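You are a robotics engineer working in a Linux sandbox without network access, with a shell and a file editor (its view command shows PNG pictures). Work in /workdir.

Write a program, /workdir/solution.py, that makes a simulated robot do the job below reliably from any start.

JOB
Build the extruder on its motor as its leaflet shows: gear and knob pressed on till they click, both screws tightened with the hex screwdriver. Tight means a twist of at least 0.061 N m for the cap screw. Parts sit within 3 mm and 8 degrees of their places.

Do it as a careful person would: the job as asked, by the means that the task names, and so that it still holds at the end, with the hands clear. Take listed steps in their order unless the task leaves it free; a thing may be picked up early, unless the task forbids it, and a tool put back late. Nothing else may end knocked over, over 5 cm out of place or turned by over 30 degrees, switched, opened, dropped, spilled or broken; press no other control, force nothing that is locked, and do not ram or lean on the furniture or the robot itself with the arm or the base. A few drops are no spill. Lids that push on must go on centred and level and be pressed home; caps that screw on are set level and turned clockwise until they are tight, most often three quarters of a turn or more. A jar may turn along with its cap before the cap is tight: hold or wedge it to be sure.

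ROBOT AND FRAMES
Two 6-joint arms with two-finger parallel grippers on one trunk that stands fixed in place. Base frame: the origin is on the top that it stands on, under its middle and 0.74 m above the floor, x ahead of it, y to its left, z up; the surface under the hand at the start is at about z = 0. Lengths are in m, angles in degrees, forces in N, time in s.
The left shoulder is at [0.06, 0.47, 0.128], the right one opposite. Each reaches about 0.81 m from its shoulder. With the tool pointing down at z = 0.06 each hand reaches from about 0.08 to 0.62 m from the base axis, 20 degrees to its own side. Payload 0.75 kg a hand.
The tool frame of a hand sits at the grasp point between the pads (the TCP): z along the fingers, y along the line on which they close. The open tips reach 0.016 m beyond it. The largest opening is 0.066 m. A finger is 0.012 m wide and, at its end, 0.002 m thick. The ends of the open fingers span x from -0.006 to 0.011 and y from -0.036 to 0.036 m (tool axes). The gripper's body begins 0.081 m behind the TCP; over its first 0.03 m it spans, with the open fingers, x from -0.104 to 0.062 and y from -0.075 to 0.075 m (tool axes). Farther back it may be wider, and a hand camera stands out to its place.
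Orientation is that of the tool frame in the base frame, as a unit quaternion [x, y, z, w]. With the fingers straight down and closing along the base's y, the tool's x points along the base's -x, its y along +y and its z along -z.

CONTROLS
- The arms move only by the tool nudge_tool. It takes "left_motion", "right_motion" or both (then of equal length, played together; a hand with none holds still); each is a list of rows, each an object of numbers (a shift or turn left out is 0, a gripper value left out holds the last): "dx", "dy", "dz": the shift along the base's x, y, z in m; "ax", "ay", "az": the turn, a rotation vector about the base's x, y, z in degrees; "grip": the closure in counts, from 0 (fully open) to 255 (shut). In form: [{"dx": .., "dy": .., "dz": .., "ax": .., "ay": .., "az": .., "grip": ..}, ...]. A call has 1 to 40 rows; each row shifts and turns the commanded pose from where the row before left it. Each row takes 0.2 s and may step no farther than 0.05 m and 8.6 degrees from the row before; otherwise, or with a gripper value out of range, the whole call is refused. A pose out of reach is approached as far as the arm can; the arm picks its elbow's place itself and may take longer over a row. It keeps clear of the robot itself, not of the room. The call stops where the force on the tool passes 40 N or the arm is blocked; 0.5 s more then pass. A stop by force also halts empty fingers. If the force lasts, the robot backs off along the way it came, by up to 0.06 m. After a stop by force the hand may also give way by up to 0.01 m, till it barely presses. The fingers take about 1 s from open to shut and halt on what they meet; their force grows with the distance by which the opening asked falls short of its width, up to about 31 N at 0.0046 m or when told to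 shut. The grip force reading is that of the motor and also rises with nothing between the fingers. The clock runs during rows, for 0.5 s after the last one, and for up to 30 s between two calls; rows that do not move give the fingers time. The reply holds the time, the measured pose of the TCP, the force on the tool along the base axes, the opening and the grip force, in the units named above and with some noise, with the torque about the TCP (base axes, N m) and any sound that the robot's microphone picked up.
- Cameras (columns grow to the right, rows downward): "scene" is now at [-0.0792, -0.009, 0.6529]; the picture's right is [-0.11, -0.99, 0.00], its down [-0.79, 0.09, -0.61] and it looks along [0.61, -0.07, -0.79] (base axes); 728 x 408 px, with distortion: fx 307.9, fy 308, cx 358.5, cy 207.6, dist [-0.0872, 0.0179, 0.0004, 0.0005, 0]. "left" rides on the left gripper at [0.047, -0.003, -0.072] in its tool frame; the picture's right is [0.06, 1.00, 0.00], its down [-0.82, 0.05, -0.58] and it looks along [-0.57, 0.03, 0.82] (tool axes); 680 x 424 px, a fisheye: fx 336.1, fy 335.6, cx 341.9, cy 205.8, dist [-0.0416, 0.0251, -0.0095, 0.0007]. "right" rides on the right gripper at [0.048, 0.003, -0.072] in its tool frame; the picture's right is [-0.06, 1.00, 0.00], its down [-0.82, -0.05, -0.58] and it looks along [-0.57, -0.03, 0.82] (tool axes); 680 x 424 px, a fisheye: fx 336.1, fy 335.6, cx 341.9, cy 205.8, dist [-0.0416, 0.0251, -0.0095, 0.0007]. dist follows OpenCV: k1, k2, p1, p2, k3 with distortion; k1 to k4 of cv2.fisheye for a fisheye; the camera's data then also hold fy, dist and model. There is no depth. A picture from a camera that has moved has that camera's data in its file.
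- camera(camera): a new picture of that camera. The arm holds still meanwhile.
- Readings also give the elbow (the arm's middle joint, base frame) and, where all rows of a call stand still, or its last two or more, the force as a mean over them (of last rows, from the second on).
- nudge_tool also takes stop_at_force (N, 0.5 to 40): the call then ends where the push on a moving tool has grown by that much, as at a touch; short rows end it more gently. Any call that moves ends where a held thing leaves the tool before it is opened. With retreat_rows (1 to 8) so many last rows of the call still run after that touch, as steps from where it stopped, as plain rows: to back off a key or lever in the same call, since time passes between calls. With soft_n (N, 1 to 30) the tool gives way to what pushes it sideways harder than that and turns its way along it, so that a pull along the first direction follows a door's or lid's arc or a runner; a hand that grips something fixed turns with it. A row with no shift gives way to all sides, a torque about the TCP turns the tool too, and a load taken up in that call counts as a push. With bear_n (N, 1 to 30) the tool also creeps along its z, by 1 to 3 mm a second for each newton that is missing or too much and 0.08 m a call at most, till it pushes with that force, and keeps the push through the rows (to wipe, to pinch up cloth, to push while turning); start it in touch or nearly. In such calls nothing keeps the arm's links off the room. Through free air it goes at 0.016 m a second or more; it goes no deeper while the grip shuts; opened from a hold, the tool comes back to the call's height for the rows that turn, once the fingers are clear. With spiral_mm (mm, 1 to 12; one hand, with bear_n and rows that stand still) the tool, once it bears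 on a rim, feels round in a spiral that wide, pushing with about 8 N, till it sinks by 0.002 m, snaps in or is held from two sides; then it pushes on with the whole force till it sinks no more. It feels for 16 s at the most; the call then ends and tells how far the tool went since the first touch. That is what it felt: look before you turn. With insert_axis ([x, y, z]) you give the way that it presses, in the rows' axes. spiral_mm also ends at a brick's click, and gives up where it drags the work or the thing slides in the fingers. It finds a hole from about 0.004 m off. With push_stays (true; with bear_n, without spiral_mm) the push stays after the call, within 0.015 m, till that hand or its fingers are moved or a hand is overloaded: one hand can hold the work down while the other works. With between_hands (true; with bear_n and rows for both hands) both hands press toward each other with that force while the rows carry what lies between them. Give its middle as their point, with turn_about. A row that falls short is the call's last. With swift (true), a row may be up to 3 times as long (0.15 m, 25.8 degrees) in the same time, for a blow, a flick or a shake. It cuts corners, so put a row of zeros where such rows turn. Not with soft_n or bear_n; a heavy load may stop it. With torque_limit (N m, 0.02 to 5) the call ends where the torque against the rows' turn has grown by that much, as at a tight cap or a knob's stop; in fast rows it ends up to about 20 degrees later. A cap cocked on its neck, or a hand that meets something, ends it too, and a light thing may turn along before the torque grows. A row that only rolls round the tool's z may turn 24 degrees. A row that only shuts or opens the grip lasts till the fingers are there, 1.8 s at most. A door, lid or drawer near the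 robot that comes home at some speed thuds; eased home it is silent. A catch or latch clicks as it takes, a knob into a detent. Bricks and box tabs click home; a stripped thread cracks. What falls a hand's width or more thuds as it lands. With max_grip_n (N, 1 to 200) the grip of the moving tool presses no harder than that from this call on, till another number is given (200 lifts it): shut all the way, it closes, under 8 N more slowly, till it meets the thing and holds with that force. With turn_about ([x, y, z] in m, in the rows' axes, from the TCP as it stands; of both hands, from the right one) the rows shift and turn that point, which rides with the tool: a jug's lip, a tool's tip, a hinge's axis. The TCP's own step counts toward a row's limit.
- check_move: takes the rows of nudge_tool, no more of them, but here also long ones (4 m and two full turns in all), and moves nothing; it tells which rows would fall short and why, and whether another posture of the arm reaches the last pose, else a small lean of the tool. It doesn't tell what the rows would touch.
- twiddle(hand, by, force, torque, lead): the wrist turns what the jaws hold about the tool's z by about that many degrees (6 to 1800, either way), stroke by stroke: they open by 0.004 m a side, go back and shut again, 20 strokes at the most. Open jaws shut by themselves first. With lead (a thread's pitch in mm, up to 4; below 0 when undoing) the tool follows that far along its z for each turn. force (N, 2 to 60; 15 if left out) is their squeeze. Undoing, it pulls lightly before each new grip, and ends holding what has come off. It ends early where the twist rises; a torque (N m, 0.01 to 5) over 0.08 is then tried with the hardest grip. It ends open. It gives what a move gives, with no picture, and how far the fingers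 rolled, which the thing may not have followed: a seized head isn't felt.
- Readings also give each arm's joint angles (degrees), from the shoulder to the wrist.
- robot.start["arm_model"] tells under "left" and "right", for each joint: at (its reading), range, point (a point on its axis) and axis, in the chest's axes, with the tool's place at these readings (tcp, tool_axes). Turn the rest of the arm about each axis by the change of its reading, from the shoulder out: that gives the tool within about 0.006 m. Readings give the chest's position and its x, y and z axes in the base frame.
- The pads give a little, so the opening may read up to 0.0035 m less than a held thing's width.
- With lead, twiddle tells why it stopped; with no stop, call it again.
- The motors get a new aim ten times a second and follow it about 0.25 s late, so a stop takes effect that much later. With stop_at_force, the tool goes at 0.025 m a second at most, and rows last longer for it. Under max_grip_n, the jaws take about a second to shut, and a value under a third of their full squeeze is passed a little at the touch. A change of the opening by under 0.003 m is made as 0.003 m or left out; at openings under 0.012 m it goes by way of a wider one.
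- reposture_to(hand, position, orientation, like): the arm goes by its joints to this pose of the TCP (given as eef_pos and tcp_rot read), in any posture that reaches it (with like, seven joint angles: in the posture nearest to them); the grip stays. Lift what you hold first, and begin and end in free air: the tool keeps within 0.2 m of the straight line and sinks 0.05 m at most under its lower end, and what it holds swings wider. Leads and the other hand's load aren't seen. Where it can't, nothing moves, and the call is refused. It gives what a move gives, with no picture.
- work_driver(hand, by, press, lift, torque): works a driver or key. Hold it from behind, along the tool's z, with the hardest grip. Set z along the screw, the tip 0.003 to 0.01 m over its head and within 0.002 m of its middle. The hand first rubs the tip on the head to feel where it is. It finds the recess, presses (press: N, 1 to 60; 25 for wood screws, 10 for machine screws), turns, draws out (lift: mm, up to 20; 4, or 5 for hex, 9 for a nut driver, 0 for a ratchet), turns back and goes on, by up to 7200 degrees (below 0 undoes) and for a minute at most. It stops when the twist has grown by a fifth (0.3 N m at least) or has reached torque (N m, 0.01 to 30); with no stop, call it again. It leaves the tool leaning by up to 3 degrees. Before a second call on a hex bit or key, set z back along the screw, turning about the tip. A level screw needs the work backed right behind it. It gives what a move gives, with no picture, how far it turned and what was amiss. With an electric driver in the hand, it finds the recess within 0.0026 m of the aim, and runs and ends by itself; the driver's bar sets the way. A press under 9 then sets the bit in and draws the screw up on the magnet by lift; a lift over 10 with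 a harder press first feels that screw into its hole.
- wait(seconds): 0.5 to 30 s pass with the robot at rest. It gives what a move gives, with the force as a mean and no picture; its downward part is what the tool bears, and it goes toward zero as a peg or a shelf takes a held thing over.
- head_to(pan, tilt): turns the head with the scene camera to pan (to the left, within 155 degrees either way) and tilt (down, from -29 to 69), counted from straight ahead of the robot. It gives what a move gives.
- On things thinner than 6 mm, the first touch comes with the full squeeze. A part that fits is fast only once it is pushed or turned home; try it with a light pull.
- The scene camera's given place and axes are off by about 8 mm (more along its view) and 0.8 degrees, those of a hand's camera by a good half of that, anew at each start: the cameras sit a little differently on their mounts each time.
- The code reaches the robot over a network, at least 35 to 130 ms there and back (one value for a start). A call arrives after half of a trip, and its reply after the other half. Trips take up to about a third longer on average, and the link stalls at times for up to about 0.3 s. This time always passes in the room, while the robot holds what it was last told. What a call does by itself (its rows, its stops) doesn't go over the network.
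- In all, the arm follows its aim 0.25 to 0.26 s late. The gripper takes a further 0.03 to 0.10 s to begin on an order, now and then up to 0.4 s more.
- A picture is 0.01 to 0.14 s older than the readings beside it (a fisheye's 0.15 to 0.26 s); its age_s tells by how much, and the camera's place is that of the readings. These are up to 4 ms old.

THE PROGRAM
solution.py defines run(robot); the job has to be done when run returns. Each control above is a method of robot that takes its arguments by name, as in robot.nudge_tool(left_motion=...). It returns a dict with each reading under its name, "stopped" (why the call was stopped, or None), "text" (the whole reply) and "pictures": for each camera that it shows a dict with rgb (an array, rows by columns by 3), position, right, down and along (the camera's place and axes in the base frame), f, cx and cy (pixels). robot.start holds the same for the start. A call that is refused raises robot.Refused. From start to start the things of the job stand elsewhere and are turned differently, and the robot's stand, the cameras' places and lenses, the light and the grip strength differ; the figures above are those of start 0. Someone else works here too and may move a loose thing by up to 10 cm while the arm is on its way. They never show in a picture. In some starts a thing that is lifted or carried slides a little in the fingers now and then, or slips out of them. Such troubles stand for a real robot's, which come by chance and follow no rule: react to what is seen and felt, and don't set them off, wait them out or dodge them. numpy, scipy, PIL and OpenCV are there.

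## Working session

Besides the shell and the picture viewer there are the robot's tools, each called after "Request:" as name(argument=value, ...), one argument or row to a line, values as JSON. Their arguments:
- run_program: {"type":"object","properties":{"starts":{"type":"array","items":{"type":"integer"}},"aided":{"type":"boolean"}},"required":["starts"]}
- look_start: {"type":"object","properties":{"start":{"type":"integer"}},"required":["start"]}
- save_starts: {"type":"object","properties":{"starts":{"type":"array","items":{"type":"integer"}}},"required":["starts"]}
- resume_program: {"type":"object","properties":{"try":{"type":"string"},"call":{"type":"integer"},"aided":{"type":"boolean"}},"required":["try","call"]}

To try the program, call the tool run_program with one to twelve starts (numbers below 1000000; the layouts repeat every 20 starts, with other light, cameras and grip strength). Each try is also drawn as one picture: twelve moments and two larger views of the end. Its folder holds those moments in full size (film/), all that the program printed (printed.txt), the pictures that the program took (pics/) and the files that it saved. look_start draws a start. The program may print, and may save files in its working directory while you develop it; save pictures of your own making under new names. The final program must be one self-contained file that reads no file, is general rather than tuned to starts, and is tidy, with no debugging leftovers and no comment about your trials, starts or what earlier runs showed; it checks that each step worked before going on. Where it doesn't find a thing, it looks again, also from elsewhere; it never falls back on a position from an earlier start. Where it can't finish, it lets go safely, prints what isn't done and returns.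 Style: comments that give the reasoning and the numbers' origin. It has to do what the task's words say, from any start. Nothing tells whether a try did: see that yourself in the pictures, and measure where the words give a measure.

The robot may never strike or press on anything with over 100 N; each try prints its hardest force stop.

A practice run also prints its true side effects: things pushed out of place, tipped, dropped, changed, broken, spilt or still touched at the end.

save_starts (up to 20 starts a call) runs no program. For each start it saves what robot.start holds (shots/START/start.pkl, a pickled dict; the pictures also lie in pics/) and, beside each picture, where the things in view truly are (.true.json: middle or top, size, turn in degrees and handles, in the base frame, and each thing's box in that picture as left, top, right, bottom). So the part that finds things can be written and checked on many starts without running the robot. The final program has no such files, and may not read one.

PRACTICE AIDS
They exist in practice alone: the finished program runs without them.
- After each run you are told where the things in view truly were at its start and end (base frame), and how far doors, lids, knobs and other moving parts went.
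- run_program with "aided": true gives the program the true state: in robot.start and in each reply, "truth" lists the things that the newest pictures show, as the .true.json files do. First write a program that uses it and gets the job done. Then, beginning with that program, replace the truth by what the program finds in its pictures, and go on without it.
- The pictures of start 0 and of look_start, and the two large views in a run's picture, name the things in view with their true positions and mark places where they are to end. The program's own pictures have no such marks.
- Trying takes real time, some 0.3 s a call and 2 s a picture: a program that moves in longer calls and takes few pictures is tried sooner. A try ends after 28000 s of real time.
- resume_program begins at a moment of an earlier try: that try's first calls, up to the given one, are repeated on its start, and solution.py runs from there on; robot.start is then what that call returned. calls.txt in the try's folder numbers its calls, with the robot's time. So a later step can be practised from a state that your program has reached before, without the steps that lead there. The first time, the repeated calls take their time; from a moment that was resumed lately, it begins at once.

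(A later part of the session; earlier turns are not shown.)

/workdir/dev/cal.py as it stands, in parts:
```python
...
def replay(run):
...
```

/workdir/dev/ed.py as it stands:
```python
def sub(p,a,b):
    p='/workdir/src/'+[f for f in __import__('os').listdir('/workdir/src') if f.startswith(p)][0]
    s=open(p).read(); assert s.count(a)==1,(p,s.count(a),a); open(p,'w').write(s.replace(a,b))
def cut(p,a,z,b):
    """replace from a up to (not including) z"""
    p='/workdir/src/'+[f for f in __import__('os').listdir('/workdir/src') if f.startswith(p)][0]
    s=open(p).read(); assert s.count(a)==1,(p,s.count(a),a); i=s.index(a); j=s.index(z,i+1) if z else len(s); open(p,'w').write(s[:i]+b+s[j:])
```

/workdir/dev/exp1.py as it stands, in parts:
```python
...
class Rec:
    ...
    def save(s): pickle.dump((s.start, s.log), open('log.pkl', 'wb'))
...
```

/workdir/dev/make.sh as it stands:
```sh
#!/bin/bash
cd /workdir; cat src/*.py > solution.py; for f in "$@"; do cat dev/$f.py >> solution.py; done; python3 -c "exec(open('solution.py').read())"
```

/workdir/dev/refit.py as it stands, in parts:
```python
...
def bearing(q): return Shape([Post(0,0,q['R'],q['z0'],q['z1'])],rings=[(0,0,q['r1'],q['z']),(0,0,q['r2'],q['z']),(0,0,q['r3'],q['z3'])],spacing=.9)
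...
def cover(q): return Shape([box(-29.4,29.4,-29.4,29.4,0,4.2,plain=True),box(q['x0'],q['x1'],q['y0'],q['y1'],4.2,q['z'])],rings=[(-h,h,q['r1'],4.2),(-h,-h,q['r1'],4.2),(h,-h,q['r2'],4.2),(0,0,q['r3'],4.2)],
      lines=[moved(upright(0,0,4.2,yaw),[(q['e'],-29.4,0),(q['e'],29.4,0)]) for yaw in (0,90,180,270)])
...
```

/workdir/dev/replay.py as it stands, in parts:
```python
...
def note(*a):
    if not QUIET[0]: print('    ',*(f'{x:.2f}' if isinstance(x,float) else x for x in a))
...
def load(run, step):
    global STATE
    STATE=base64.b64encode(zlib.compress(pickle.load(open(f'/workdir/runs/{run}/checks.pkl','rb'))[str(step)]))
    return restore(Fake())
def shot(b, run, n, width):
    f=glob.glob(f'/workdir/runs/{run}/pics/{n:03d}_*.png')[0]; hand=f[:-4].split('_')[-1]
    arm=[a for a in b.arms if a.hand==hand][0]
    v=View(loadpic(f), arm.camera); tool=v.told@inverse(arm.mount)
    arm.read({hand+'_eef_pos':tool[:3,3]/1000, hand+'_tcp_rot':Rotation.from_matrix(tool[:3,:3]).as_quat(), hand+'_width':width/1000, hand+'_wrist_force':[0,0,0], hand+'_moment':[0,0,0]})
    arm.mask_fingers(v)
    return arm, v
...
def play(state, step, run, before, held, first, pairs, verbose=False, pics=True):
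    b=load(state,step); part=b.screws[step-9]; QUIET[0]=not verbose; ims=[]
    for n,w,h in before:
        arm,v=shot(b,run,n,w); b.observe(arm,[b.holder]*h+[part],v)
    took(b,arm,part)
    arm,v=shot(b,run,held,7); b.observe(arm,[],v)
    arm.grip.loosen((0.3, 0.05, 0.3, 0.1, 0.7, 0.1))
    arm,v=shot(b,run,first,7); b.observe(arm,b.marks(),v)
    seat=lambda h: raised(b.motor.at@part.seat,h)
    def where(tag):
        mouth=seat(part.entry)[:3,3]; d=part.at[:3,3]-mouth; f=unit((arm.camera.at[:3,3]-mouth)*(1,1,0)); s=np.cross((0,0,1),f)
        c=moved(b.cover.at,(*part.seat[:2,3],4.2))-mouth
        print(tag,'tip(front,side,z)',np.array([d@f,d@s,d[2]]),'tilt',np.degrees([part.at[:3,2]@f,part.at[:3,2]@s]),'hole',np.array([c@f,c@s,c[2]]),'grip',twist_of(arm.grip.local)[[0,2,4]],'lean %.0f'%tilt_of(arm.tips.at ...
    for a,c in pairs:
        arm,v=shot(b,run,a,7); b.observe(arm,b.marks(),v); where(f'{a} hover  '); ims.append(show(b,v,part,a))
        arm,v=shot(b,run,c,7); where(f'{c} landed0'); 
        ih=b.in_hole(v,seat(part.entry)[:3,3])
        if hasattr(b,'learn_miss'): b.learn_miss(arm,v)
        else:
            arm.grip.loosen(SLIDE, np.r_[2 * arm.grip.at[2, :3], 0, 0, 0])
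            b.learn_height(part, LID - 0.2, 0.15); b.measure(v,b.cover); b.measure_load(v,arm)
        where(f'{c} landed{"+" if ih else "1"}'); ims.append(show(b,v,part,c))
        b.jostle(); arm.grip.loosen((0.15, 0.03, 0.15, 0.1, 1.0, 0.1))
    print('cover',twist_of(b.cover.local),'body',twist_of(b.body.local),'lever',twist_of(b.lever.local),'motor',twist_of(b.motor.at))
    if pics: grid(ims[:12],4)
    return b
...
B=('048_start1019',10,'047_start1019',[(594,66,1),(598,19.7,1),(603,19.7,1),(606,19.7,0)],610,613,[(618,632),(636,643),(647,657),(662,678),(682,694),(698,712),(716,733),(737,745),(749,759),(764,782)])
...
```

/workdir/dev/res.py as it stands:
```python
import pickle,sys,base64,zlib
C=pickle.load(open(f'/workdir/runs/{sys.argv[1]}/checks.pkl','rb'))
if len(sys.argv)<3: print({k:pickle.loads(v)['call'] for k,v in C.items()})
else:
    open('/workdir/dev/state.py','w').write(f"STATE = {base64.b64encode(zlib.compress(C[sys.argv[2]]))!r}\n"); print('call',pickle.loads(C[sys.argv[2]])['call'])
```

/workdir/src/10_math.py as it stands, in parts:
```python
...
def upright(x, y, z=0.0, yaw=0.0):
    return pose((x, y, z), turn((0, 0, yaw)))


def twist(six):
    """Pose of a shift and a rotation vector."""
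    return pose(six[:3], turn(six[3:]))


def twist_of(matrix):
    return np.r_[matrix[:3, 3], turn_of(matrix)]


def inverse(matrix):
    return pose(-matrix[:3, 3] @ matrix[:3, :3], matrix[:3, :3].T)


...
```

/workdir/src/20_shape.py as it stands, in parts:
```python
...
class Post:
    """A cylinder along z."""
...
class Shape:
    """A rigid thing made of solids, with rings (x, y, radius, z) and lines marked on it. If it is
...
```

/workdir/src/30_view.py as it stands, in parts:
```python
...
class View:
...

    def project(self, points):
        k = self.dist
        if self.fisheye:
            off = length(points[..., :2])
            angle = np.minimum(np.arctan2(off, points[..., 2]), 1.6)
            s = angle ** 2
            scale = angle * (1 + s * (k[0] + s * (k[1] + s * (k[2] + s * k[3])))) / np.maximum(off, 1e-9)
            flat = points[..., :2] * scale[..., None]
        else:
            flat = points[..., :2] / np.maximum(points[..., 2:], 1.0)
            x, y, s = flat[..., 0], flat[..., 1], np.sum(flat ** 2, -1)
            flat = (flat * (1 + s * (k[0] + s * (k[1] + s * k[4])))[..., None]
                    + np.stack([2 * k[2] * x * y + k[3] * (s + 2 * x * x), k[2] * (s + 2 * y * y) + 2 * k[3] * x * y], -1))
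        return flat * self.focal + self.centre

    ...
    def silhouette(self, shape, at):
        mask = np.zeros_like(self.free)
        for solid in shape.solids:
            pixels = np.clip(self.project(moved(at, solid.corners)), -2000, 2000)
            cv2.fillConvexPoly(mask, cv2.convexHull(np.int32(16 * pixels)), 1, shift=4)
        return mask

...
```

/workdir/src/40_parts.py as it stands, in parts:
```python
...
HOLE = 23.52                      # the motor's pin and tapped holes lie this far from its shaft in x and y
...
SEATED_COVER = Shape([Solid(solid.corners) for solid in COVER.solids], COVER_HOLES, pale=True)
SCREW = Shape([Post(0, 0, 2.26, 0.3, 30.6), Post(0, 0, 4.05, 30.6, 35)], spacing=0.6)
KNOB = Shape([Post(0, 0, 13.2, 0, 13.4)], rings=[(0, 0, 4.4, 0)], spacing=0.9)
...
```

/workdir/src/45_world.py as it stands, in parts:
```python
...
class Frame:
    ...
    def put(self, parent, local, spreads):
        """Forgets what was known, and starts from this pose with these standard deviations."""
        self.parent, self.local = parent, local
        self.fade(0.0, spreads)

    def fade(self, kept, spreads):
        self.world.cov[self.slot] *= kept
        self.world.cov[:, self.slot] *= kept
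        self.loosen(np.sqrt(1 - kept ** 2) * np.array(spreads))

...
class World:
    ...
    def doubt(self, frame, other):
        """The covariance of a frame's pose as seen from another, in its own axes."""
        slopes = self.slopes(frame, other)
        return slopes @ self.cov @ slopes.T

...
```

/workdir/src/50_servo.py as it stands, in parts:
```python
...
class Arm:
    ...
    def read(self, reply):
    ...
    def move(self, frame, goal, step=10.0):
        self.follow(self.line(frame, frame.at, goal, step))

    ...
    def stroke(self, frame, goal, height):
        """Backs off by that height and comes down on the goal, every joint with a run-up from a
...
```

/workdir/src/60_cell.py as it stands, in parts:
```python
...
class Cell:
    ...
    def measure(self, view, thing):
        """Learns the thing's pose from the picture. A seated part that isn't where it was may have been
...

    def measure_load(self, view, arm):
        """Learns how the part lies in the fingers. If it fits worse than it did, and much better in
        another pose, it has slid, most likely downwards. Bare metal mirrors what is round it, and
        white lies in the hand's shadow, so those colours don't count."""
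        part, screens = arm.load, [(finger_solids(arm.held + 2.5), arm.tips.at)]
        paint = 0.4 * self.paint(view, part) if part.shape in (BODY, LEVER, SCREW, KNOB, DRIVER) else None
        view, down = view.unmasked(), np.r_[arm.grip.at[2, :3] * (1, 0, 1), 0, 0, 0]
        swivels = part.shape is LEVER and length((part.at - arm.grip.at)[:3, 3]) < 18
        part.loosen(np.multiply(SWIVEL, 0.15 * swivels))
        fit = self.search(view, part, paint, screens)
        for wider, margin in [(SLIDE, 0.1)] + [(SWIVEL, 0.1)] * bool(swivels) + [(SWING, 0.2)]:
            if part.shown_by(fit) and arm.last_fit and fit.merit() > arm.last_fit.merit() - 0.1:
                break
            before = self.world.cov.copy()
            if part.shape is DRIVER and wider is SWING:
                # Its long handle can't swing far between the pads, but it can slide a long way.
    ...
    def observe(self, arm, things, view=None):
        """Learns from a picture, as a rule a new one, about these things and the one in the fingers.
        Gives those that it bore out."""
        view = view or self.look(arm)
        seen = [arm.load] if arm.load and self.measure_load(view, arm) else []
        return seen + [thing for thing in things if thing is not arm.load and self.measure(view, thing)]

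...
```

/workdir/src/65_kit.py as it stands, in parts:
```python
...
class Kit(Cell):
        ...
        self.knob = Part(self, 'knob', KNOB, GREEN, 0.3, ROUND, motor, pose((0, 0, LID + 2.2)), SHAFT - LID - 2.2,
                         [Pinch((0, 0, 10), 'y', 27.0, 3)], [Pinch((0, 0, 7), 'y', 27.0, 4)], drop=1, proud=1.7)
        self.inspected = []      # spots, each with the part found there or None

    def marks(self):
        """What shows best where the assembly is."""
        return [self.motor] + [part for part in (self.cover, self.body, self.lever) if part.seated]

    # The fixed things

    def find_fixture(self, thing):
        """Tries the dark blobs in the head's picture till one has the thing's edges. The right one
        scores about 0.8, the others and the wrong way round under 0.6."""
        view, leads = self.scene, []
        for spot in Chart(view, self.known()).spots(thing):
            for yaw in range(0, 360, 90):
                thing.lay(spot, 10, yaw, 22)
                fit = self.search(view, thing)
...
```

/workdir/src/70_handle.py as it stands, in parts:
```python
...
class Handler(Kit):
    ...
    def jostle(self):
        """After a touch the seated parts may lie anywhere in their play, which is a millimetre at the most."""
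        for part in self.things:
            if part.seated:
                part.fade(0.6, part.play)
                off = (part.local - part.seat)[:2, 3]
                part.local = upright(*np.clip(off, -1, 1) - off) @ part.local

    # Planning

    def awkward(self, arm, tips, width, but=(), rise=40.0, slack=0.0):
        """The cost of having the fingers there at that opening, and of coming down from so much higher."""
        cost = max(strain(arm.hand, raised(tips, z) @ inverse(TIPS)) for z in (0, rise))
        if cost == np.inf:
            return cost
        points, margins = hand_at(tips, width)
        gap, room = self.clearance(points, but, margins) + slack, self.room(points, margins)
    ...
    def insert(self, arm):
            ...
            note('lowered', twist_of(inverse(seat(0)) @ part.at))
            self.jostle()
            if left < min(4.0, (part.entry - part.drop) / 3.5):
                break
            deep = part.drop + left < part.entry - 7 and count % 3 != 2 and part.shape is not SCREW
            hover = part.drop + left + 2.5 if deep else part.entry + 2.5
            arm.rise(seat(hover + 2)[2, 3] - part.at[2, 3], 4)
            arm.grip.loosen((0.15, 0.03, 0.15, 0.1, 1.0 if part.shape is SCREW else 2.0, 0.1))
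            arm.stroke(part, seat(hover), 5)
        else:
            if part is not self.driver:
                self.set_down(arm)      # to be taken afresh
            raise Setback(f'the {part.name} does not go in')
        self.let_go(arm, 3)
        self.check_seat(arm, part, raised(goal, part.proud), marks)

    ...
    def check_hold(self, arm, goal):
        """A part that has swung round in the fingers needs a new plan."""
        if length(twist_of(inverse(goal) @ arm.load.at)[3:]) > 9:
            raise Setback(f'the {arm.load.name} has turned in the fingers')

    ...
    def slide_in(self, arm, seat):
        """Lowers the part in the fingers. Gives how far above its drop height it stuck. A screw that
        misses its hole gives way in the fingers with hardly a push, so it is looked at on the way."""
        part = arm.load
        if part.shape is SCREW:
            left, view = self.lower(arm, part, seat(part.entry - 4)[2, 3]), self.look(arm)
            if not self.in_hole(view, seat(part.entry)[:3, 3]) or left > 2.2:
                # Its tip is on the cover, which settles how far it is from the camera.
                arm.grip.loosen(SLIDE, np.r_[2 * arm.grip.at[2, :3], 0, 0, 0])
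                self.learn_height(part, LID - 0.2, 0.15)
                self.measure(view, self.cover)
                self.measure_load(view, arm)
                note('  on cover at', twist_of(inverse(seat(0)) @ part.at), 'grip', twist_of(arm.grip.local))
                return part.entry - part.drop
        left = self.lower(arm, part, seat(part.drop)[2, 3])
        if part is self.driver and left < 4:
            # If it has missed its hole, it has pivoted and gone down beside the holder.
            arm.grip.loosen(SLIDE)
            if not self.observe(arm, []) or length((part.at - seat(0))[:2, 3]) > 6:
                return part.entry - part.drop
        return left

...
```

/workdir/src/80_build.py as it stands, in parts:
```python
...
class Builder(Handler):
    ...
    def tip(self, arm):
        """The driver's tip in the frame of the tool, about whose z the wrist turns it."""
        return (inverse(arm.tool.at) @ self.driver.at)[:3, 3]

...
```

View /workdir/dev/a.png

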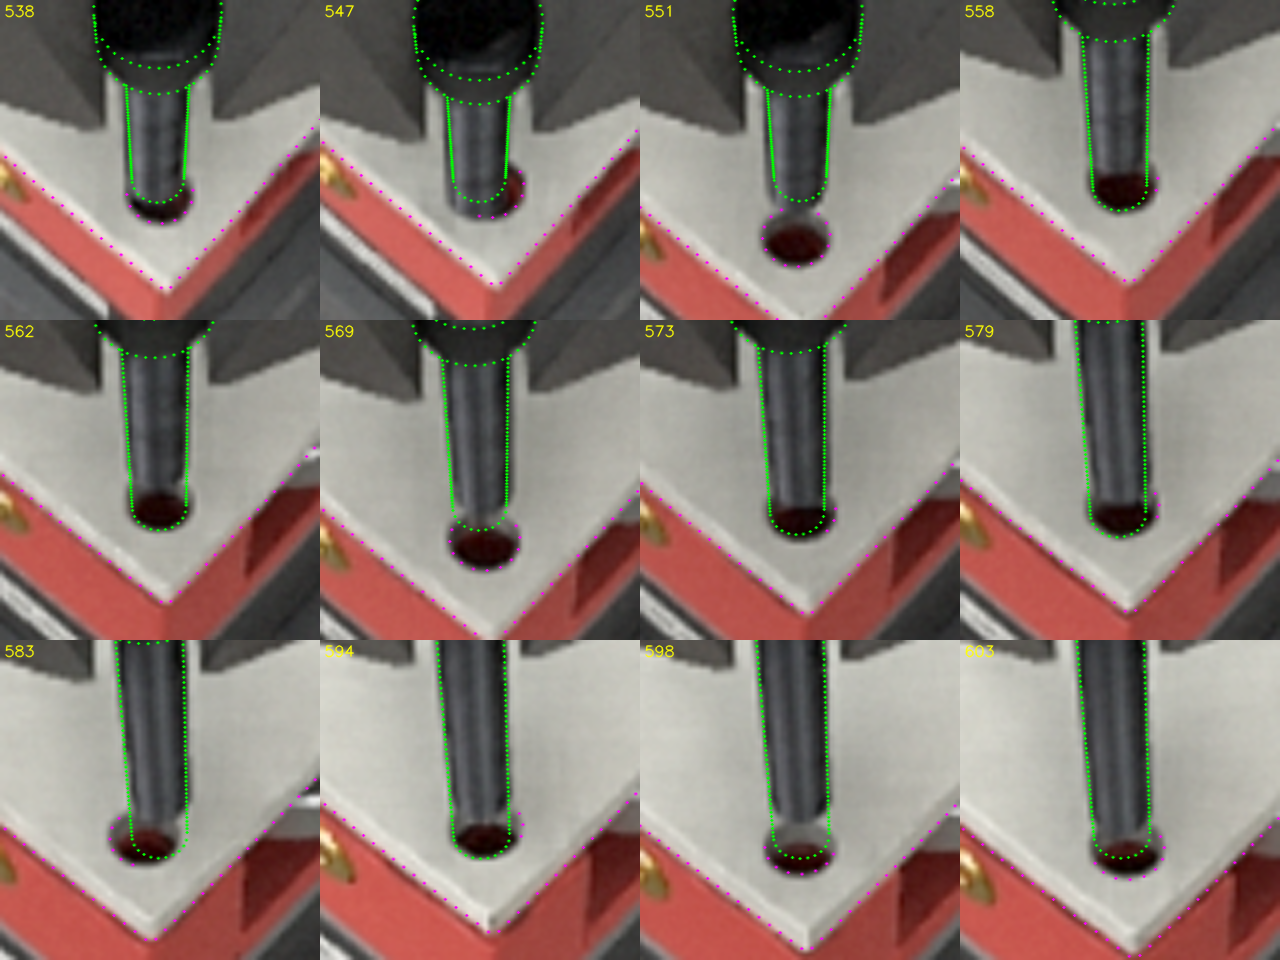

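```bash
cd /workdir/dev; python3 - <<'E'
s=open('replay.py').read()
s=s.replace("""    for n,w,h in before:""","""    if step==9:
        for p in (b.body,b.cover): p.put(p.base,p.seat,p.play)
        arm,v=shot(b,run,510,66); b.observe(arm,b.marks(),v)
    for n,w,h in before:""")
s=s.replace("b.measure(v,b.cover); b.measure_load(v,arm)","b.measure(v,b.cover)\n            if 'MOUTHS' not in globals(): b.measure_load(v,arm)")
open('replay.py','w').write(s)
E
python3 replay.py B | grep -v landed0 | cut -c1-150; cp a.png b.png; grep -n "def twist\b" -A8 ../src/10_math.py; grep -n "def twist(" -A8 ../src/10_math.py; grep -n "class Post" -A22 ../src/20_shape.py; grep -n "class Shape" -A30 ../src/20_shape.py
```

```text
618 hover   tip(front,side,z) [1.56 0.46 2.67] tilt [-1.65  0.17] hole [-0.42  0.27 -0.03] grip [ 0.99 -4.29  0.63] lean 35
632 landed+ tip(front,side,z) [ 2.15 -1.98 -0.18] tilt [-2.15  0.36] hole [-0.42  0.27 -0.04] grip [ 1.04 -4.49  2.61] lean 37
636 hover   tip(front,side,z) [3.06 0.26 2.1 ] tilt [-5.41  0.04] hole [-0.24  0.46 -0.06] grip [ 1.36 -4.71  8.91] lean 40
643 landed1 tip(front,side,z) [-1.17 -1.24 -0.2 ] tilt [2.62 0.44] hole [-0.27  0.42 -0.04] grip [ 1.29 -5.79  6.71] lean 46
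647 hover   tip(front,side,z) [-1.3  -0.41  1.66] tilt [ 1.69 -0.04] hole [-0.27  0.41 -0.03] grip [ 1.3  -5.75  4.63] lean 43
657 landed+ tip(front,side,z) [-0.25 -0.84 -0.2 ] tilt [-0.48 -0.02] hole [-0.2   0.38 -0.05] grip [ 1.55 -5.86  4.99] lean 41
662 hover   tip(front,side,z) [-0.   -0.87  2.25] tilt [-0.53 -0.46] hole [-0.36  0.41 -0.  ] grip [ 1.61 -5.94  5.01] lean 41
678 landed+ tip(front,side,z) [ 1.37 -1.07 -0.19] tilt [0.46 0.2 ] hole [-0.37  0.41 -0.01] grip [ 1.54 -5.91  4.44] lean 41
682 hover   tip(front,side,z) [-3.82 -1.5   2.94] tilt [4.66 0.29] hole [-0.49  0.42  0.02] grip [ 1.16 -5.51 -0.78] lean 40
694 landed+ tip(front,side,z) [-0.03 -1.77 -0.1 ] tilt [0.24 0.26] hole [-0.5   0.32  0.01] grip [ 1.25 -5.87  4.2 ] lean 41
698 hover   tip(front,side,z) [-0.19  0.6   2.13] tilt [-0.   -0.32] hole [-0.6   0.1   0.04] grip [ 1.29 -5.99  4.45] lean 41
712 landed1 tip(front,side,z) [ 0.21 -2.3  -0.2 ] tilt [ 0.41 -0.08] hole [-0.54 -0.08  0.  ] grip [ 1.45 -5.84  4.29] lean 41
716 hover   tip(front,side,z) [-0.94 -1.13  1.65] tilt [-0.26 -0.35] hole [-0.6  -0.24  0.01] grip [ 1.44 -5.79  4.36] lean 40
733 landed+ tip(front,side,z) [ 0.15 -0.83 -0.2 ] tilt [-0.09  0.07] hole [-0.64 -0.24  0.02] grip [ 1.7  -5.58  4.61] lean 41
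737 hover   tip(front,side,z) [-1.32 -0.35  2.14] tilt [ 0.12 -0.34] hole [-0.63 -0.4   0.02] grip [ 1.75 -5.57  4.43] lean 41
745 landed+ tip(front,side,z) [-1.23 -1.72 -0.2 ] tilt [ 0.02 -0.25] hole [-0.65 -0.45  0.01] grip [ 1.81 -5.75  4.97] lean 41
749 hover   tip(front,side,z) [-1.1  -0.58  2.52] tilt [ 0.77 -0.22] hole [-0.65 -0.42  0.  ] grip [ 1.82 -5.72  4.62] lean 42
759 landed+ tip(front,side,z) [ 2.55 -0.13 -0.28] tilt [ 1.6  -0.05] hole [-0.7  -0.4   0.03] grip [ 0.15 -9.37  3.19] lean 41
764 hover   tip(front,side,z) [3.46 0.46 4.32] tilt [-2.39 -0.39] hole [-0.63 -0.26  0.02] grip [  1.01 -10.     7.18] lean 41
782 landed+ tip(front,side,z) [ 0.65 -1.28 -0.06] tilt [2.19 0.09] hole [-0.59 -0.28 -0.  ] grip [ 2.57 -6.8   3.05] lean 42
cover [ 0.37 -0.3  81.74 -0.19  0.59 -0.45] body [-0.29 -0.29 60.24  0.35  0.24  0.2 ] lever [ 22.87 -24.07  65.8    0.    -0.25   0.65] motor [ 289.5
45:def twist(six):
46-    """Pose of a shift and a rotation vector."""
47-    return pose(six[:3], turn(six[3:]))
48-
49-
50-def twist_of(matrix):
51-    return np.r_[matrix[:3, 3], turn_of(matrix)]
52-
53-
45:def twist(six):
46-    """Pose of a shift and a rotation vector."""
47-    return pose(six[:3], turn(six[3:]))
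48-
49-
50-def twist_of(matrix):
51-    return np.r_[matrix[:3, 3], turn_of(matrix)]
52-
53-
38:class Post:
39-    """A cylinder along z."""
40-
41-    def __init__(self, x, y, radius, low, high, plain=False):
42-        self.middle, self.radius, self.low, self.high, self.plain = np.array([x, y], float), radius, low, high, plain
43-        self.corners = np.r_[polygon(16, radius, low), polygon(16, radius, high)] + (x, y, 0)
44-
45-    def distance(self, points):
46-        return np.maximum(length(points[..., :2] - self.middle) - self.radius,
47-                          np.maximum(self.low - points[..., 2], points[..., 2] - self.high))
48-
49-    def hides(self, points, way, margin):
50-        off, square = points[:, :2] - self.middle, np.sum(way[:, :2] ** 2, 1) + 1e-9
51-        nearest = -np.sum(off * way[:, :2], 1) / square
52-        half = np.sqrt(np.maximum(nearest ** 2 - (np.sum(off ** 2, 1) - (self.radius + margin) ** 2) / square, 0))
53-        ends = (np.array([[self.low - margin], [self.high + margin]]) - points[:, 2]) / (way[:, 2] + 1e-9)
54-        return (np.maximum(np.maximum(ends.min(0), nearest - half), 0)
55-                < np.minimum(np.minimum(ends.max(0), nearest + half), 1))
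56-
57-    def edges(self, spacing):
58-        return [circle(*self.middle, self.radius, z, spacing, face) for z, face in ((self.low, -1), (self.high, 1))]
59-
60-    def sides(self, eye, spacing):
112:class Shape:
113-    """A rigid thing made of solids, with rings (x, y, radius, z) and lines marked on it. If it is
114-    pale, the folds between two faces in view aren't looked for."""
115-
116-    def __init__(self, solids=(), rings=(), lines=(), spacing=1.2, pale=False):
117-        self.solids, self.spacing, self.pale = list(solids), spacing, pale
118-        parts = []
119-        for solid in self.solids:
120-            for edge in solid.edges(spacing) * (not solid.plain):
121-                # Where two solids are flush or run into each other there is no edge to see.
122-                points, _, one, other = edge
123-                beside = points + 0.15 * unit(np.array([one + other, one - 0.5 * other, other - 0.5 * one]))
124-                real = np.all([np.ones(beside.shape[:2])] + [s.distance(beside) > 0 for s in self.solids if s is not solid], (0, 1))
125-                parts.append([column[real] for column in edge])
126-        parts += [circle(*ring, spacing) for ring in rings] + [line(a, b, spacing) for a, b in lines]
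127-        self.points, self.along, self.one, self.other = (np.concatenate(c) for c in zip(np.zeros((4, 0, 3)), *parts))
128-        self.corners = np.concatenate([self.points[::20]] + [solid.corners for solid in self.solids])
129-        self.middle = (self.corners.min(0) + self.corners.max(0)) / 2
130-        self.radius, self.size = length(self.corners - self.middle).max(), np.sort(np.ptp(self.corners, axis=0))
131-        # Bevels and blur make a thing look some 0.25 mm thicker or thinner, and so nearer or farther by this share.
132-        self.blur = max(0.003, 0.25 / max(self.size[0], 1.0))
133-
134-    def distance(self, points):
135-        return np.min([solid.distance(points) for solid in self.solids], axis=0)
136-
137-    def hides(self, points, eye, margin=-0.05):
138-        """Which of the points have one of the solids between them and the eye."""
139-        hidden = np.zeros(len(points), bool)
140-        for solid in self.solids:
141-            hidden |= solid.hides(points, eye - points, margin)
142-        return hidden
```

View /workdir/dev/b.png

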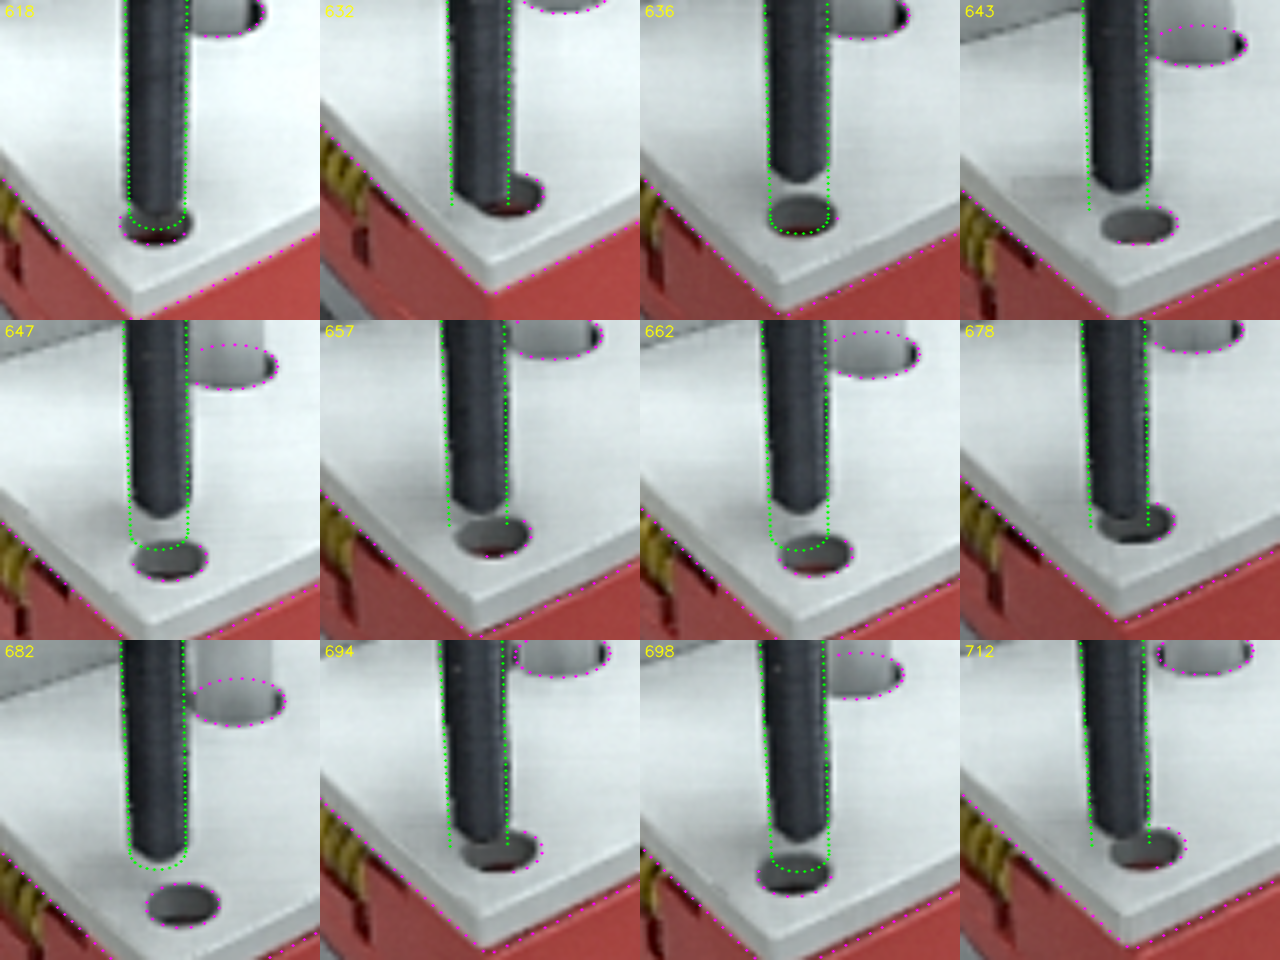

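```bash
cd /workdir/dev; python3 replay.py B | head -12 | cut -c1-150; cp -r ../src /tmp/src_046; cat > /tmp/e1.py <<'E'
from ed import *
sub('40',"""SCREW = Shape(""","""MOUTHS = Shape([Post(-HOLE, y, 4.0, 3.7, 4.7) for y in (HOLE, -HOLE)])      # the cover's screw holes, with a margin
SCREW = Shape(""")
sub('30',"""    def project(self, points):""","""    def without(self, mask):
        \"\"\"The same picture with that part of it left out.\"\"\"
        view = copy(self)
        view.free, view.lens, view._maps = self.free * (1 - mask), self.lens * (1 - mask), None
        return view

    def project(self, points):""")
sub('60',"""    def measure_load(self, view, arm):""","""    def measure_load(self, view, arm):""")
sub('65',"""    # The fixed things
""","""    def measure_load(self, view, arm):
        \"\"\"The cover's holes are as dark as a screw, and their rims would be taken for its tip.\"\"\"
        if arm.load.shape is SCREW and self.cover.seated:
            view = view.without(view.silhouette(MOUTHS, inverse(view.camera.at) @ self.cover.at))
        return super().measure_load(view, arm)

    # The fixed things
""")
sub('70',"""                self.measure_load(view, arm)
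                note('  on cover""","""                note('  on cover""")
sub('70',"""            arm.stroke(part, seat(hover), 5)
""","""            if part.shape is SCREW:
                # How it has given way shows at its tip, which stands out only against the white cover, well over the hole.
                arm.move(part, seat(high))
                self.observe(arm, marks)
                self.check_hold(arm, seat(0))
                arm.move(part, seat(hover + 5))
            arm.stroke(part, seat(hover), 5)
""")
cut('70',"""        \"\"\"After a touch the seated parts may lie""","""    # Planning""","""        \"\"\"After a touch the seated parts may lie anywhere in their play, but no farther off than their pins
        allow. The lever swings freely till the bearing holds it in.\"\"\"
        for part in self.things:
            if part.seated:
                part.fade(0.6, part.play)
                off = (part.local - part.seat)[:2, 3]
                part.local = upright(*np.clip(off, -1, 1) - off) @ part.local
        for part in self.marks()[1:]:
            limits = np.array([1, 1, 0.3, 0.3, 0.3, 90 if part is self.lever and not self.bearing.seated else 4.8])
            part.local = part.seat @ twist(np.clip(twist_of(inverse(part.seat) @ part.local), -limits, limits))

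""")
E
PYTHONPATH=. python3 /tmp/e1.py; python3 replay.py B | cut -c1-150 | head -19; cp a.png b.png;  python3 replay.py A | cut -c1-150 | sed -n '1,18p;31p'
```

```text
618 hover   tip(front,side,z) [1.56 0.46 2.67] tilt [-1.65  0.17] hole [-0.42  0.27 -0.03] grip [ 0.99 -4.29  0.63] lean 35
632 landed0 tip(front,side,z) [ 0.9  -2.21 -0.26] tilt [-0.18  0.66] hole [-0.43  0.26 -0.03] grip [ 0.99 -4.29  0.63] lean 37
632 landed+ tip(front,side,z) [ 2.15 -1.98 -0.18] tilt [-2.15  0.36] hole [-0.42  0.27 -0.04] grip [ 1.04 -4.49  2.61] lean 37
636 hover   tip(front,side,z) [3.06 0.26 2.1 ] tilt [-5.41  0.04] hole [-0.24  0.46 -0.06] grip [ 1.36 -4.71  8.91] lean 40
643 landed0 tip(front,side,z) [-0.68 -1.81 -1.14] tilt [0.39 0.72] hole [-0.25  0.46 -0.06] grip [ 1.36 -4.71  8.91] lean 46
643 landed1 tip(front,side,z) [-1.17 -1.24 -0.2 ] tilt [2.62 0.44] hole [-0.27  0.42 -0.04] grip [ 1.29 -5.79  6.71] lean 46
647 hover   tip(front,side,z) [-1.3  -0.41  1.66] tilt [ 1.69 -0.04] hole [-0.27  0.41 -0.03] grip [ 1.3  -5.75  4.63] lean 43
657 landed0 tip(front,side,z) [-0.57 -1.26 -0.32] tilt [-0.15  0.31] hole [-0.26  0.41 -0.03] grip [ 1.3  -5.75  4.63] lean 41
657 landed+ tip(front,side,z) [-0.25 -0.84 -0.2 ] tilt [-0.48 -0.02] hole [-0.2   0.38 -0.05] grip [ 1.55 -5.86  4.99] lean 41
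662 hover   tip(front,side,z) [-0.   -0.87  2.25] tilt [-0.53 -0.46] hole [-0.36  0.41 -0.  ] grip [ 1.61 -5.94  5.01] lean 41
678 landed0 tip(front,side,z) [ 1.75 -1.14 -0.19] tilt [-0.11  0.27] hole [-0.35  0.41 -0.  ] grip [ 1.61 -5.94  5.01] lean 41
678 landed+ tip(front,side,z) [ 1.37 -1.07 -0.19] tilt [0.46 0.2 ] hole [-0.37  0.41 -0.01] grip [ 1.54 -5.91  4.44] lean 41
618 hover   tip(front,side,z) [0.53 0.43 3.07] tilt [-0.48  0.2 ] hole [-0.42  0.28 -0.03] grip [ 0.47 -4.39 -0.55] lean 35
632 landed0 tip(front,side,z) [-0.12 -2.26  0.15] tilt [0.99 0.72] hole [-0.42  0.27 -0.03] grip [ 0.47 -4.39 -0.55] lean 37
632 landed+ tip(front,side,z) [-0.07 -2.29 -0.2 ] tilt [0.89 0.73] hole [-0.42  0.28 -0.04] grip [ 0.66 -4.13 -0.45] lean 37
636 hover   tip(front,side,z) [-0.06  0.18  2.09] tilt [-0.77  0.17] hole [-0.24  0.44 -0.09] grip [ 0.94 -4.43  4.28] lean 40
643 landed0 tip(front,side,z) [-3.77 -1.93 -0.83] tilt [5.02 0.91] hole [-0.24  0.44 -0.09] grip [ 0.94 -4.43  4.28] lean 46
643 landed1 tip(front,side,z) [-4.04 -1.64 -0.21] tilt [5.52 0.9 ] hole [-0.25  0.41 -0.08] grip [ 0.54 -4.82  3.8 ] lean 46
647 hover   tip(front,side,z) [-1.72 -0.45  1.49] tilt [ 1.48 -0.02] hole [-0.26  0.42 -0.08] grip [ 1.01 -5.3   4.85] lean 43
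657 landed0 tip(front,side,z) [-0.98 -1.31 -0.49] tilt [-0.37  0.33] hole [-0.26  0.42 -0.08] grip [ 1.01 -5.3   4.85] lean 41
657 landed+ tip(front,side,z) [-1.11 -1.14 -0.2 ] tilt [-0.34  0.32] hole [-0.2   0.39 -0.09] grip [ 0.96 -5.36  4.85] lean 41
662 hover   tip(front,side,z) [-0.08 -0.93  2.24] tilt [-1.1  -0.37] hole [-0.35  0.43 -0.07] grip [ 1.31 -5.69  5.6 ] lean 41
678 landed0 tip(front,side,z) [ 1.67 -1.21 -0.21] tilt [-0.69  0.36] hole [-0.35  0.44 -0.07] grip [ 1.31 -5.69  5.6 ] lean 41
678 landed+ tip(front,side,z) [ 1.69 -1.17 -0.2 ] tilt [-0.68  0.37] hole [-0.37  0.43 -0.07] grip [ 1.29 -5.72  5.59] lean 41
682 hover   tip(front,side,z) [-4.57 -1.62  2.98] tilt [5.36 0.5 ] hole [-0.48  0.44 -0.05] grip [ 0.88 -5.3  -1.46] lean 40
694 landed0 tip(front,side,z) [-3.83 -2.49 -0.06] tilt [5.86 1.11] hole [-0.48  0.45 -0.05] grip [ 0.88 -5.3  -1.46] lean 41
694 landed+ tip(front,side,z) [-3.77 -2.3  -0.21] tilt [5.75 1.09] hole [-0.49  0.34 -0.05] grip [ 0.98 -5.19 -1.34] lean 41
698 hover   tip(front,side,z) [-1.21  0.47  2.12] tilt [ 0.81 -0.08] hole [-0.6   0.11 -0.03] grip [ 0.87 -5.65  3.65] lean 41
712 landed0 tip(front,side,z) [-0.69 -2.64 -0.12] tilt [1.04 0.28] hole [-0.61  0.09 -0.03] grip [ 0.87 -5.65  3.65] lean 41
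712 landed1 tip(front,side,z) [-0.72 -2.52 -0.2 ] tilt [0.99 0.27] hole [-0.54 -0.05 -0.07] grip [ 1.   -5.47  3.71] lean 41
716 hover   tip(front,side,z) [-1.13 -1.2   1.64] tilt [-0.5  -0.19] hole [-0.59 -0.2  -0.09] grip [ 1.18 -5.61  4.63] lean 40
538 hover   tip(front,side,z) [-0.56  0.2   1.61] tilt [ 0.37 -0.12] hole [ 0.33  0.3  -0.02] grip [-0.34 -4.6  -0.87] lean 0
547 landed0 tip(front,side,z) [ 0.31 -0.59 -0.99] tilt [ 0.39 -0.17] hole [ 0.33  0.31 -0.02] grip [-0.34 -4.6  -0.87] lean 0
547 landed+ tip(front,side,z) [ 0.33 -0.66 -0.21] tilt [ 0.4  -0.18] hole [ 0.31  0.33 -0.04] grip [-0.32 -5.39 -0.89] lean 0
551 hover   tip(front,side,z) [-5.23  0.63  2.46] tilt [10.95 -0.05] hole [ 0.38  0.2  -0.03] grip [-0.18 -5.41 -3.09] lean 8
558 landed0 tip(front,side,z) [-6.25 -0.62  0.24] tilt [ 9.02 -0.07] hole [ 0.38  0.21 -0.03] grip [-0.18 -5.41 -3.09] lean 6
558 landed+ tip(front,side,z) [-5.98 -0.57 -0.19] tilt [ 8.67 -0.1 ] hole [ 0.36  0.17 -0.03] grip [-0.15 -5.06 -2.75] lean 6
562 hover   tip(front,side,z) [-0.89  0.05  2.52] tilt [ 4.23 -0.45] hole [0.13 0.14 0.  ] grip [-0.18 -5.74  5.52] lean 10
569 landed0 tip(front,side,z) [-5.12 -0.38  0.05] tilt [ 4.85 -0.2 ] hole [0.13 0.14 0.  ] grip [-0.18 -5.74  5.52] lean 10
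569 landed+ tip(front,side,z) [-4.97 -0.35 -0.19] tilt [ 4.79 -0.21] hole [0.08 0.08 0.02] grip [-0.16 -5.58  5.58] lean 10
573 hover   tip(front,side,z) [-0.17 -0.22  0.45] tilt [ 0.42 -0.31] hole [-0.05  0.01  0.04] grip [ 0.12 -5.83 10.45] lean 11
579 landed0 tip(front,side,z) [-3.15 -1.   -0.32] tilt [ 2.23 -0.02] hole [-0.05  0.01  0.04] grip [ 0.12 -5.83 10.45] lean 13
579 landed+ tip(front,side,z) [-3.03 -0.84 -0.2 ] tilt [ 2.23 -0.04] hole [-0.08 -0.09  0.06] grip [ 0.08 -6.03 10.43] lean 13
583 hover   tip(front,side,z) [-0.16  0.92  1.93] tilt [ 1.28 -0.43] hole [-0.45 -0.33  0.12] grip [ 0.36 -6.18 15.21] lean 17
594 landed0 tip(front,side,z) [-2.19 -1.07 -0.01] tilt [2.09 0.13] hole [-0.45 -0.34  0.12] grip [ 0.36 -6.18 15.21] lean 17
594 landed+ tip(front,side,z) [-2.06 -0.99 -0.2 ] tilt [2.05 0.12] hole [-0.48 -0.44  0.11] grip [ 0.38 -6.08 15.23] lean 17
598 hover   tip(front,side,z) [ 0.67 -0.09  1.78] tilt [-0.13 -0.09] hole [-0.22 -0.3   0.08] grip [ 0.37 -6.21 19.82] lean 20
603 landed0 tip(front,side,z) [-2.15 -0.86 -0.01] tilt [ 0.13 -0.2 ] hole [-0.22 -0.3   0.08] grip [ 0.37 -6.21 19.82] lean 20
603 landed+ tip(front,side,z) [-1.97 -0.81 -0.2 ] tilt [ 0.11 -0.2 ] hole [-0.43 -0.35  0.11] grip [ 0.37 -6.2  19.82] lean 20
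cover [ 0.46  0.37 81.93  0.06  0.15 -0.87] body [-0.34  0.02 60.24 -0.12  0.26 -0.48] lever [ 23.88 -24.    66.1   -0.1   -0.23   3.16] motor [ 294.2
```

```bash
cd /workdir/dev; python3 -c "
from PIL import Image
a=Image.open('a.png').resize((800,600)); b=Image.open('b.png').resize((800,600))
W=Image.new('RGB',(800,1200)); W.paste(a,(0,0)); W.paste(b,(0,600)); W.save('c.png')"
```

```text
(no output)
```

View /workdir/dev/c.png

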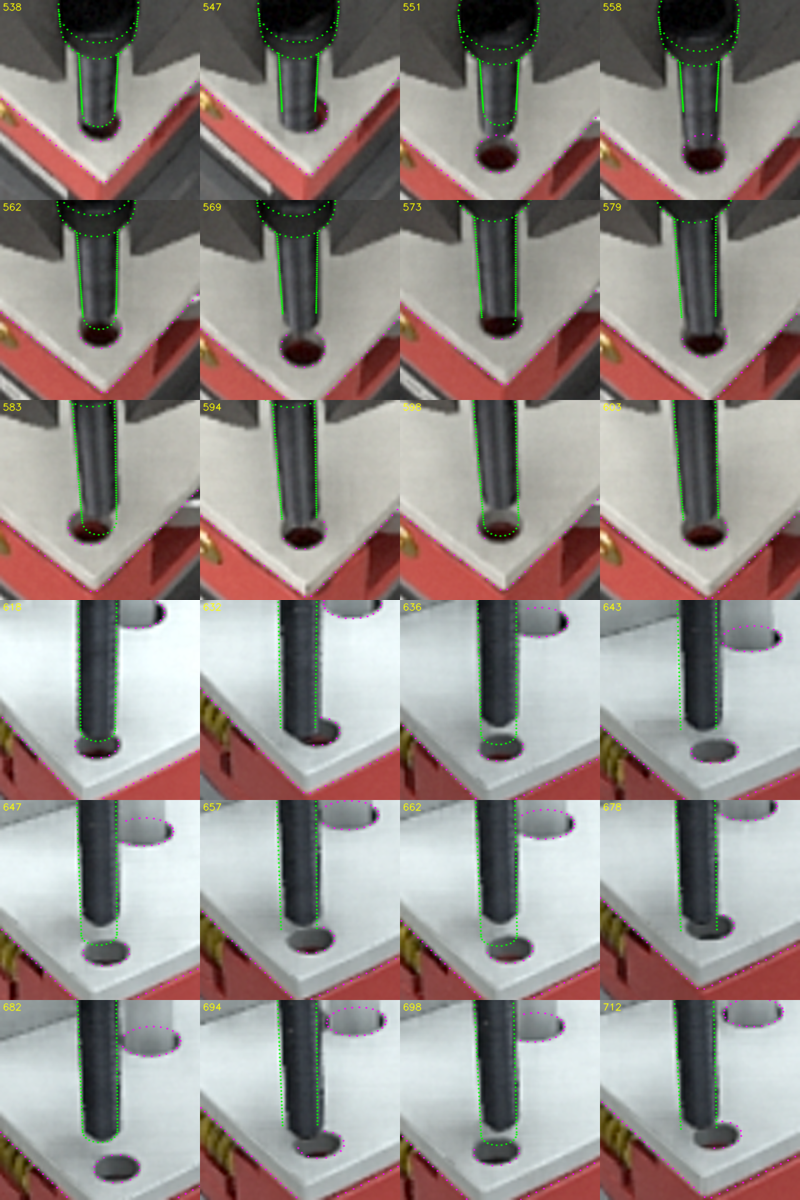

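```bash
cd /workdir/dev; cat > /tmp/t2.py <<'E'
import sys; sys.argv=['x']
src=open('/workdir/dev/replay.py').read().split("if __name__")[0]
exec(src)
b=play(*B[:6],[(618,632)],pics=False); part=b.screws[1]; ims=[]
for n in (682,698,716,737):
    arm,v=shot(b,B[2],n,7); b.observe(arm,b.marks(),v); print(n,twist_of(arm.grip.local)[[0,2,4]],np.sqrt(np.diag(b.world.doubt(part,b.motor))))
E
python3 /tmp/t2.py | cut -c1-150; cd ..; for r in runs/044_* runs/048_*; do echo -n "$r: "; awk '/STEP 9/{f=1} /STEP 11/{f=0} f&&/on cover at/{printf "x"} f&&/placed screw/{printf "o "}' $r/log.txt; echo; done
cat > dev/miss.py <<'E'
PROBES = ((0, 2.6), (-2.6, 0)) + PROBES
E
cd dev; python3 res.py 048_start934 9; cd ..; dev/make.sh wrap state last miss
```

```text
618 hover   tip(front,side,z) [0.53 0.43 3.07] tilt [-0.48  0.2 ] hole [-0.42  0.28 -0.03] grip [ 0.47 -4.39 -0.55] lean 35
632 landed0 tip(front,side,z) [-0.12 -2.26  0.15] tilt [0.99 0.72] hole [-0.42  0.27 -0.03] grip [ 0.47 -4.39 -0.55] lean 37
632 landed+ tip(front,side,z) [-0.07 -2.29 -0.2 ] tilt [0.89 0.73] hole [-0.42  0.28 -0.04] grip [ 0.66 -4.13 -0.45] lean 37
cover [ 0.08 -0.51 81.75 -0.12  0.3  -0.07] body [-0.37 -0.45 60.24 -0.03 -0.09 -0.26] lever [ 23.12 -23.77  65.81  -0.01  -0.08   0.41] motor [ 289.4
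682 [ 0.44 -4.05 -0.56] [0.35 1.02 0.33 2.1  0.65 0.62]
698 [ 0.73 -4.24 -1.45] [0.26 0.71 0.33 1.63 0.53 0.62]
716 [ 0.63 -4.18 -1.3 ] [0.23 0.63 0.33 1.44 0.47 0.62]
737 [ 0.63 -4.18 -1.21] [0.22 0.59 0.33 1.3  0.43 0.62]
runs/044_start410: o o 
runs/044_start431: o o 
runs/044_start452: o o 
runs/044_start473: o o 
runs/044_start495: o xo 
runs/044_start516: o o 
runs/044_start537: xxxxxxxx
runs/044_start558: xxxxo o 
runs/044_start564: o o 
runs/044_start587: o o 
runs/044_start601: o o 
runs/044_start629: xo o 
runs/048_start1019: o o 
runs/048_start934: o o 
call 428
```

Request:
resume_program(
  try="048_start934",
  call=428,
)

```text
start 934: the program ran to its end; ended at 1012 s after 260 calls; force stops 0; side effects: none; picture: runs/049_start934/film.png
truly, at the start (base frame, m): extruder body middle [0.111, -0.047, 0.011], turned 175.0 degrees; pivot bush middle [0.168, -0.043, 0.008], turned -167.0 degrees; tension lever middle [0.366, 0.018, 0.007], turned -56.0 degrees; idler bearing middle [0.399, -0.238, 0.004], turned 71.0 degrees; extruder cover middle [0.3, 0.117, 0.007], turned -80.0 degrees; pressure spring middle [0.416, -0.114, 0.005], turned 3.0 degrees; cap screw middle [0.345, -0.3, 0.022], turned 90.0 degrees; cap screw middle [0.345, -0.334, 0.022], turned 90.0 degrees; drive gear middle [0.271, -0.252, 0.007], turned 74.0 degrees; feed knob middle [0.112, -0.281, 0.007], turned -35.0 degrees; hex screwdriver middle [0.343, -0.381, 0.076], turned -90.0 degrees; spring rest middle [0.245, -0.37, 0.003], turned -90.0 degrees; spent cartridge middle [0.292, 0.235, 0.028], turned -78.0 degrees; extruder leaflet middle [0.567, -0.076, 0.133], turned -90.0 degrees; new cartridge middle [0.261, 0.333, 0.028], turned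 -155.0 degrees; fan hood middle [0.39, 0.33, 0.02], turned -96.0 degrees
truly, at the end (base frame, m): extruder body middle [0.29, -0.13, 0.071], turned -90.0 degrees; pivot bush middle [0.313, -0.154, 0.074], turned 134.0 degrees; tension lever middle [0.303, -0.126, 0.073], turned -90.0 degrees; idler bearing middle [0.29, -0.151, 0.076], turned 103.0 degrees; extruder cover middle [0.29, -0.13, 0.089], turned -91.0 degrees; cap screw middle [0.267, -0.153, 0.077], turned 87.0 degrees; cap screw middle [0.267, -0.106, 0.077], turned -47.0 degrees; drive gear middle [0.29, -0.13, 0.074], turned 34.0 degrees; feed knob middle [0.112, -0.281, 0.007], turned -35.0 degrees; hex screwdriver middle [0.343, -0.381, 0.076], turned -90.0 degrees; new cartridge middle [0.261, 0.333, 0.028], turned -155.0 degrees; spent cartridge middle [0.292, 0.235, 0.028], turned -78.0 degrees; spring rest middle [0.245, -0.37, 0.003], turned -90.0 degrees; filter tub middle [0.28, 0.49, 0.033], turned -90.0 degrees; fan hood middle [0.39, 0.33, 0.02], turned -96.0 degrees; fume filter leaflet middle [0.559, 0.49, 0.133], turned -90.0 degrees
Trying again to put in the screw: the screw has turned in the fingers
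Built.
sim 1012 s, 688 calls, 46 pictures, cpu 19 s
```

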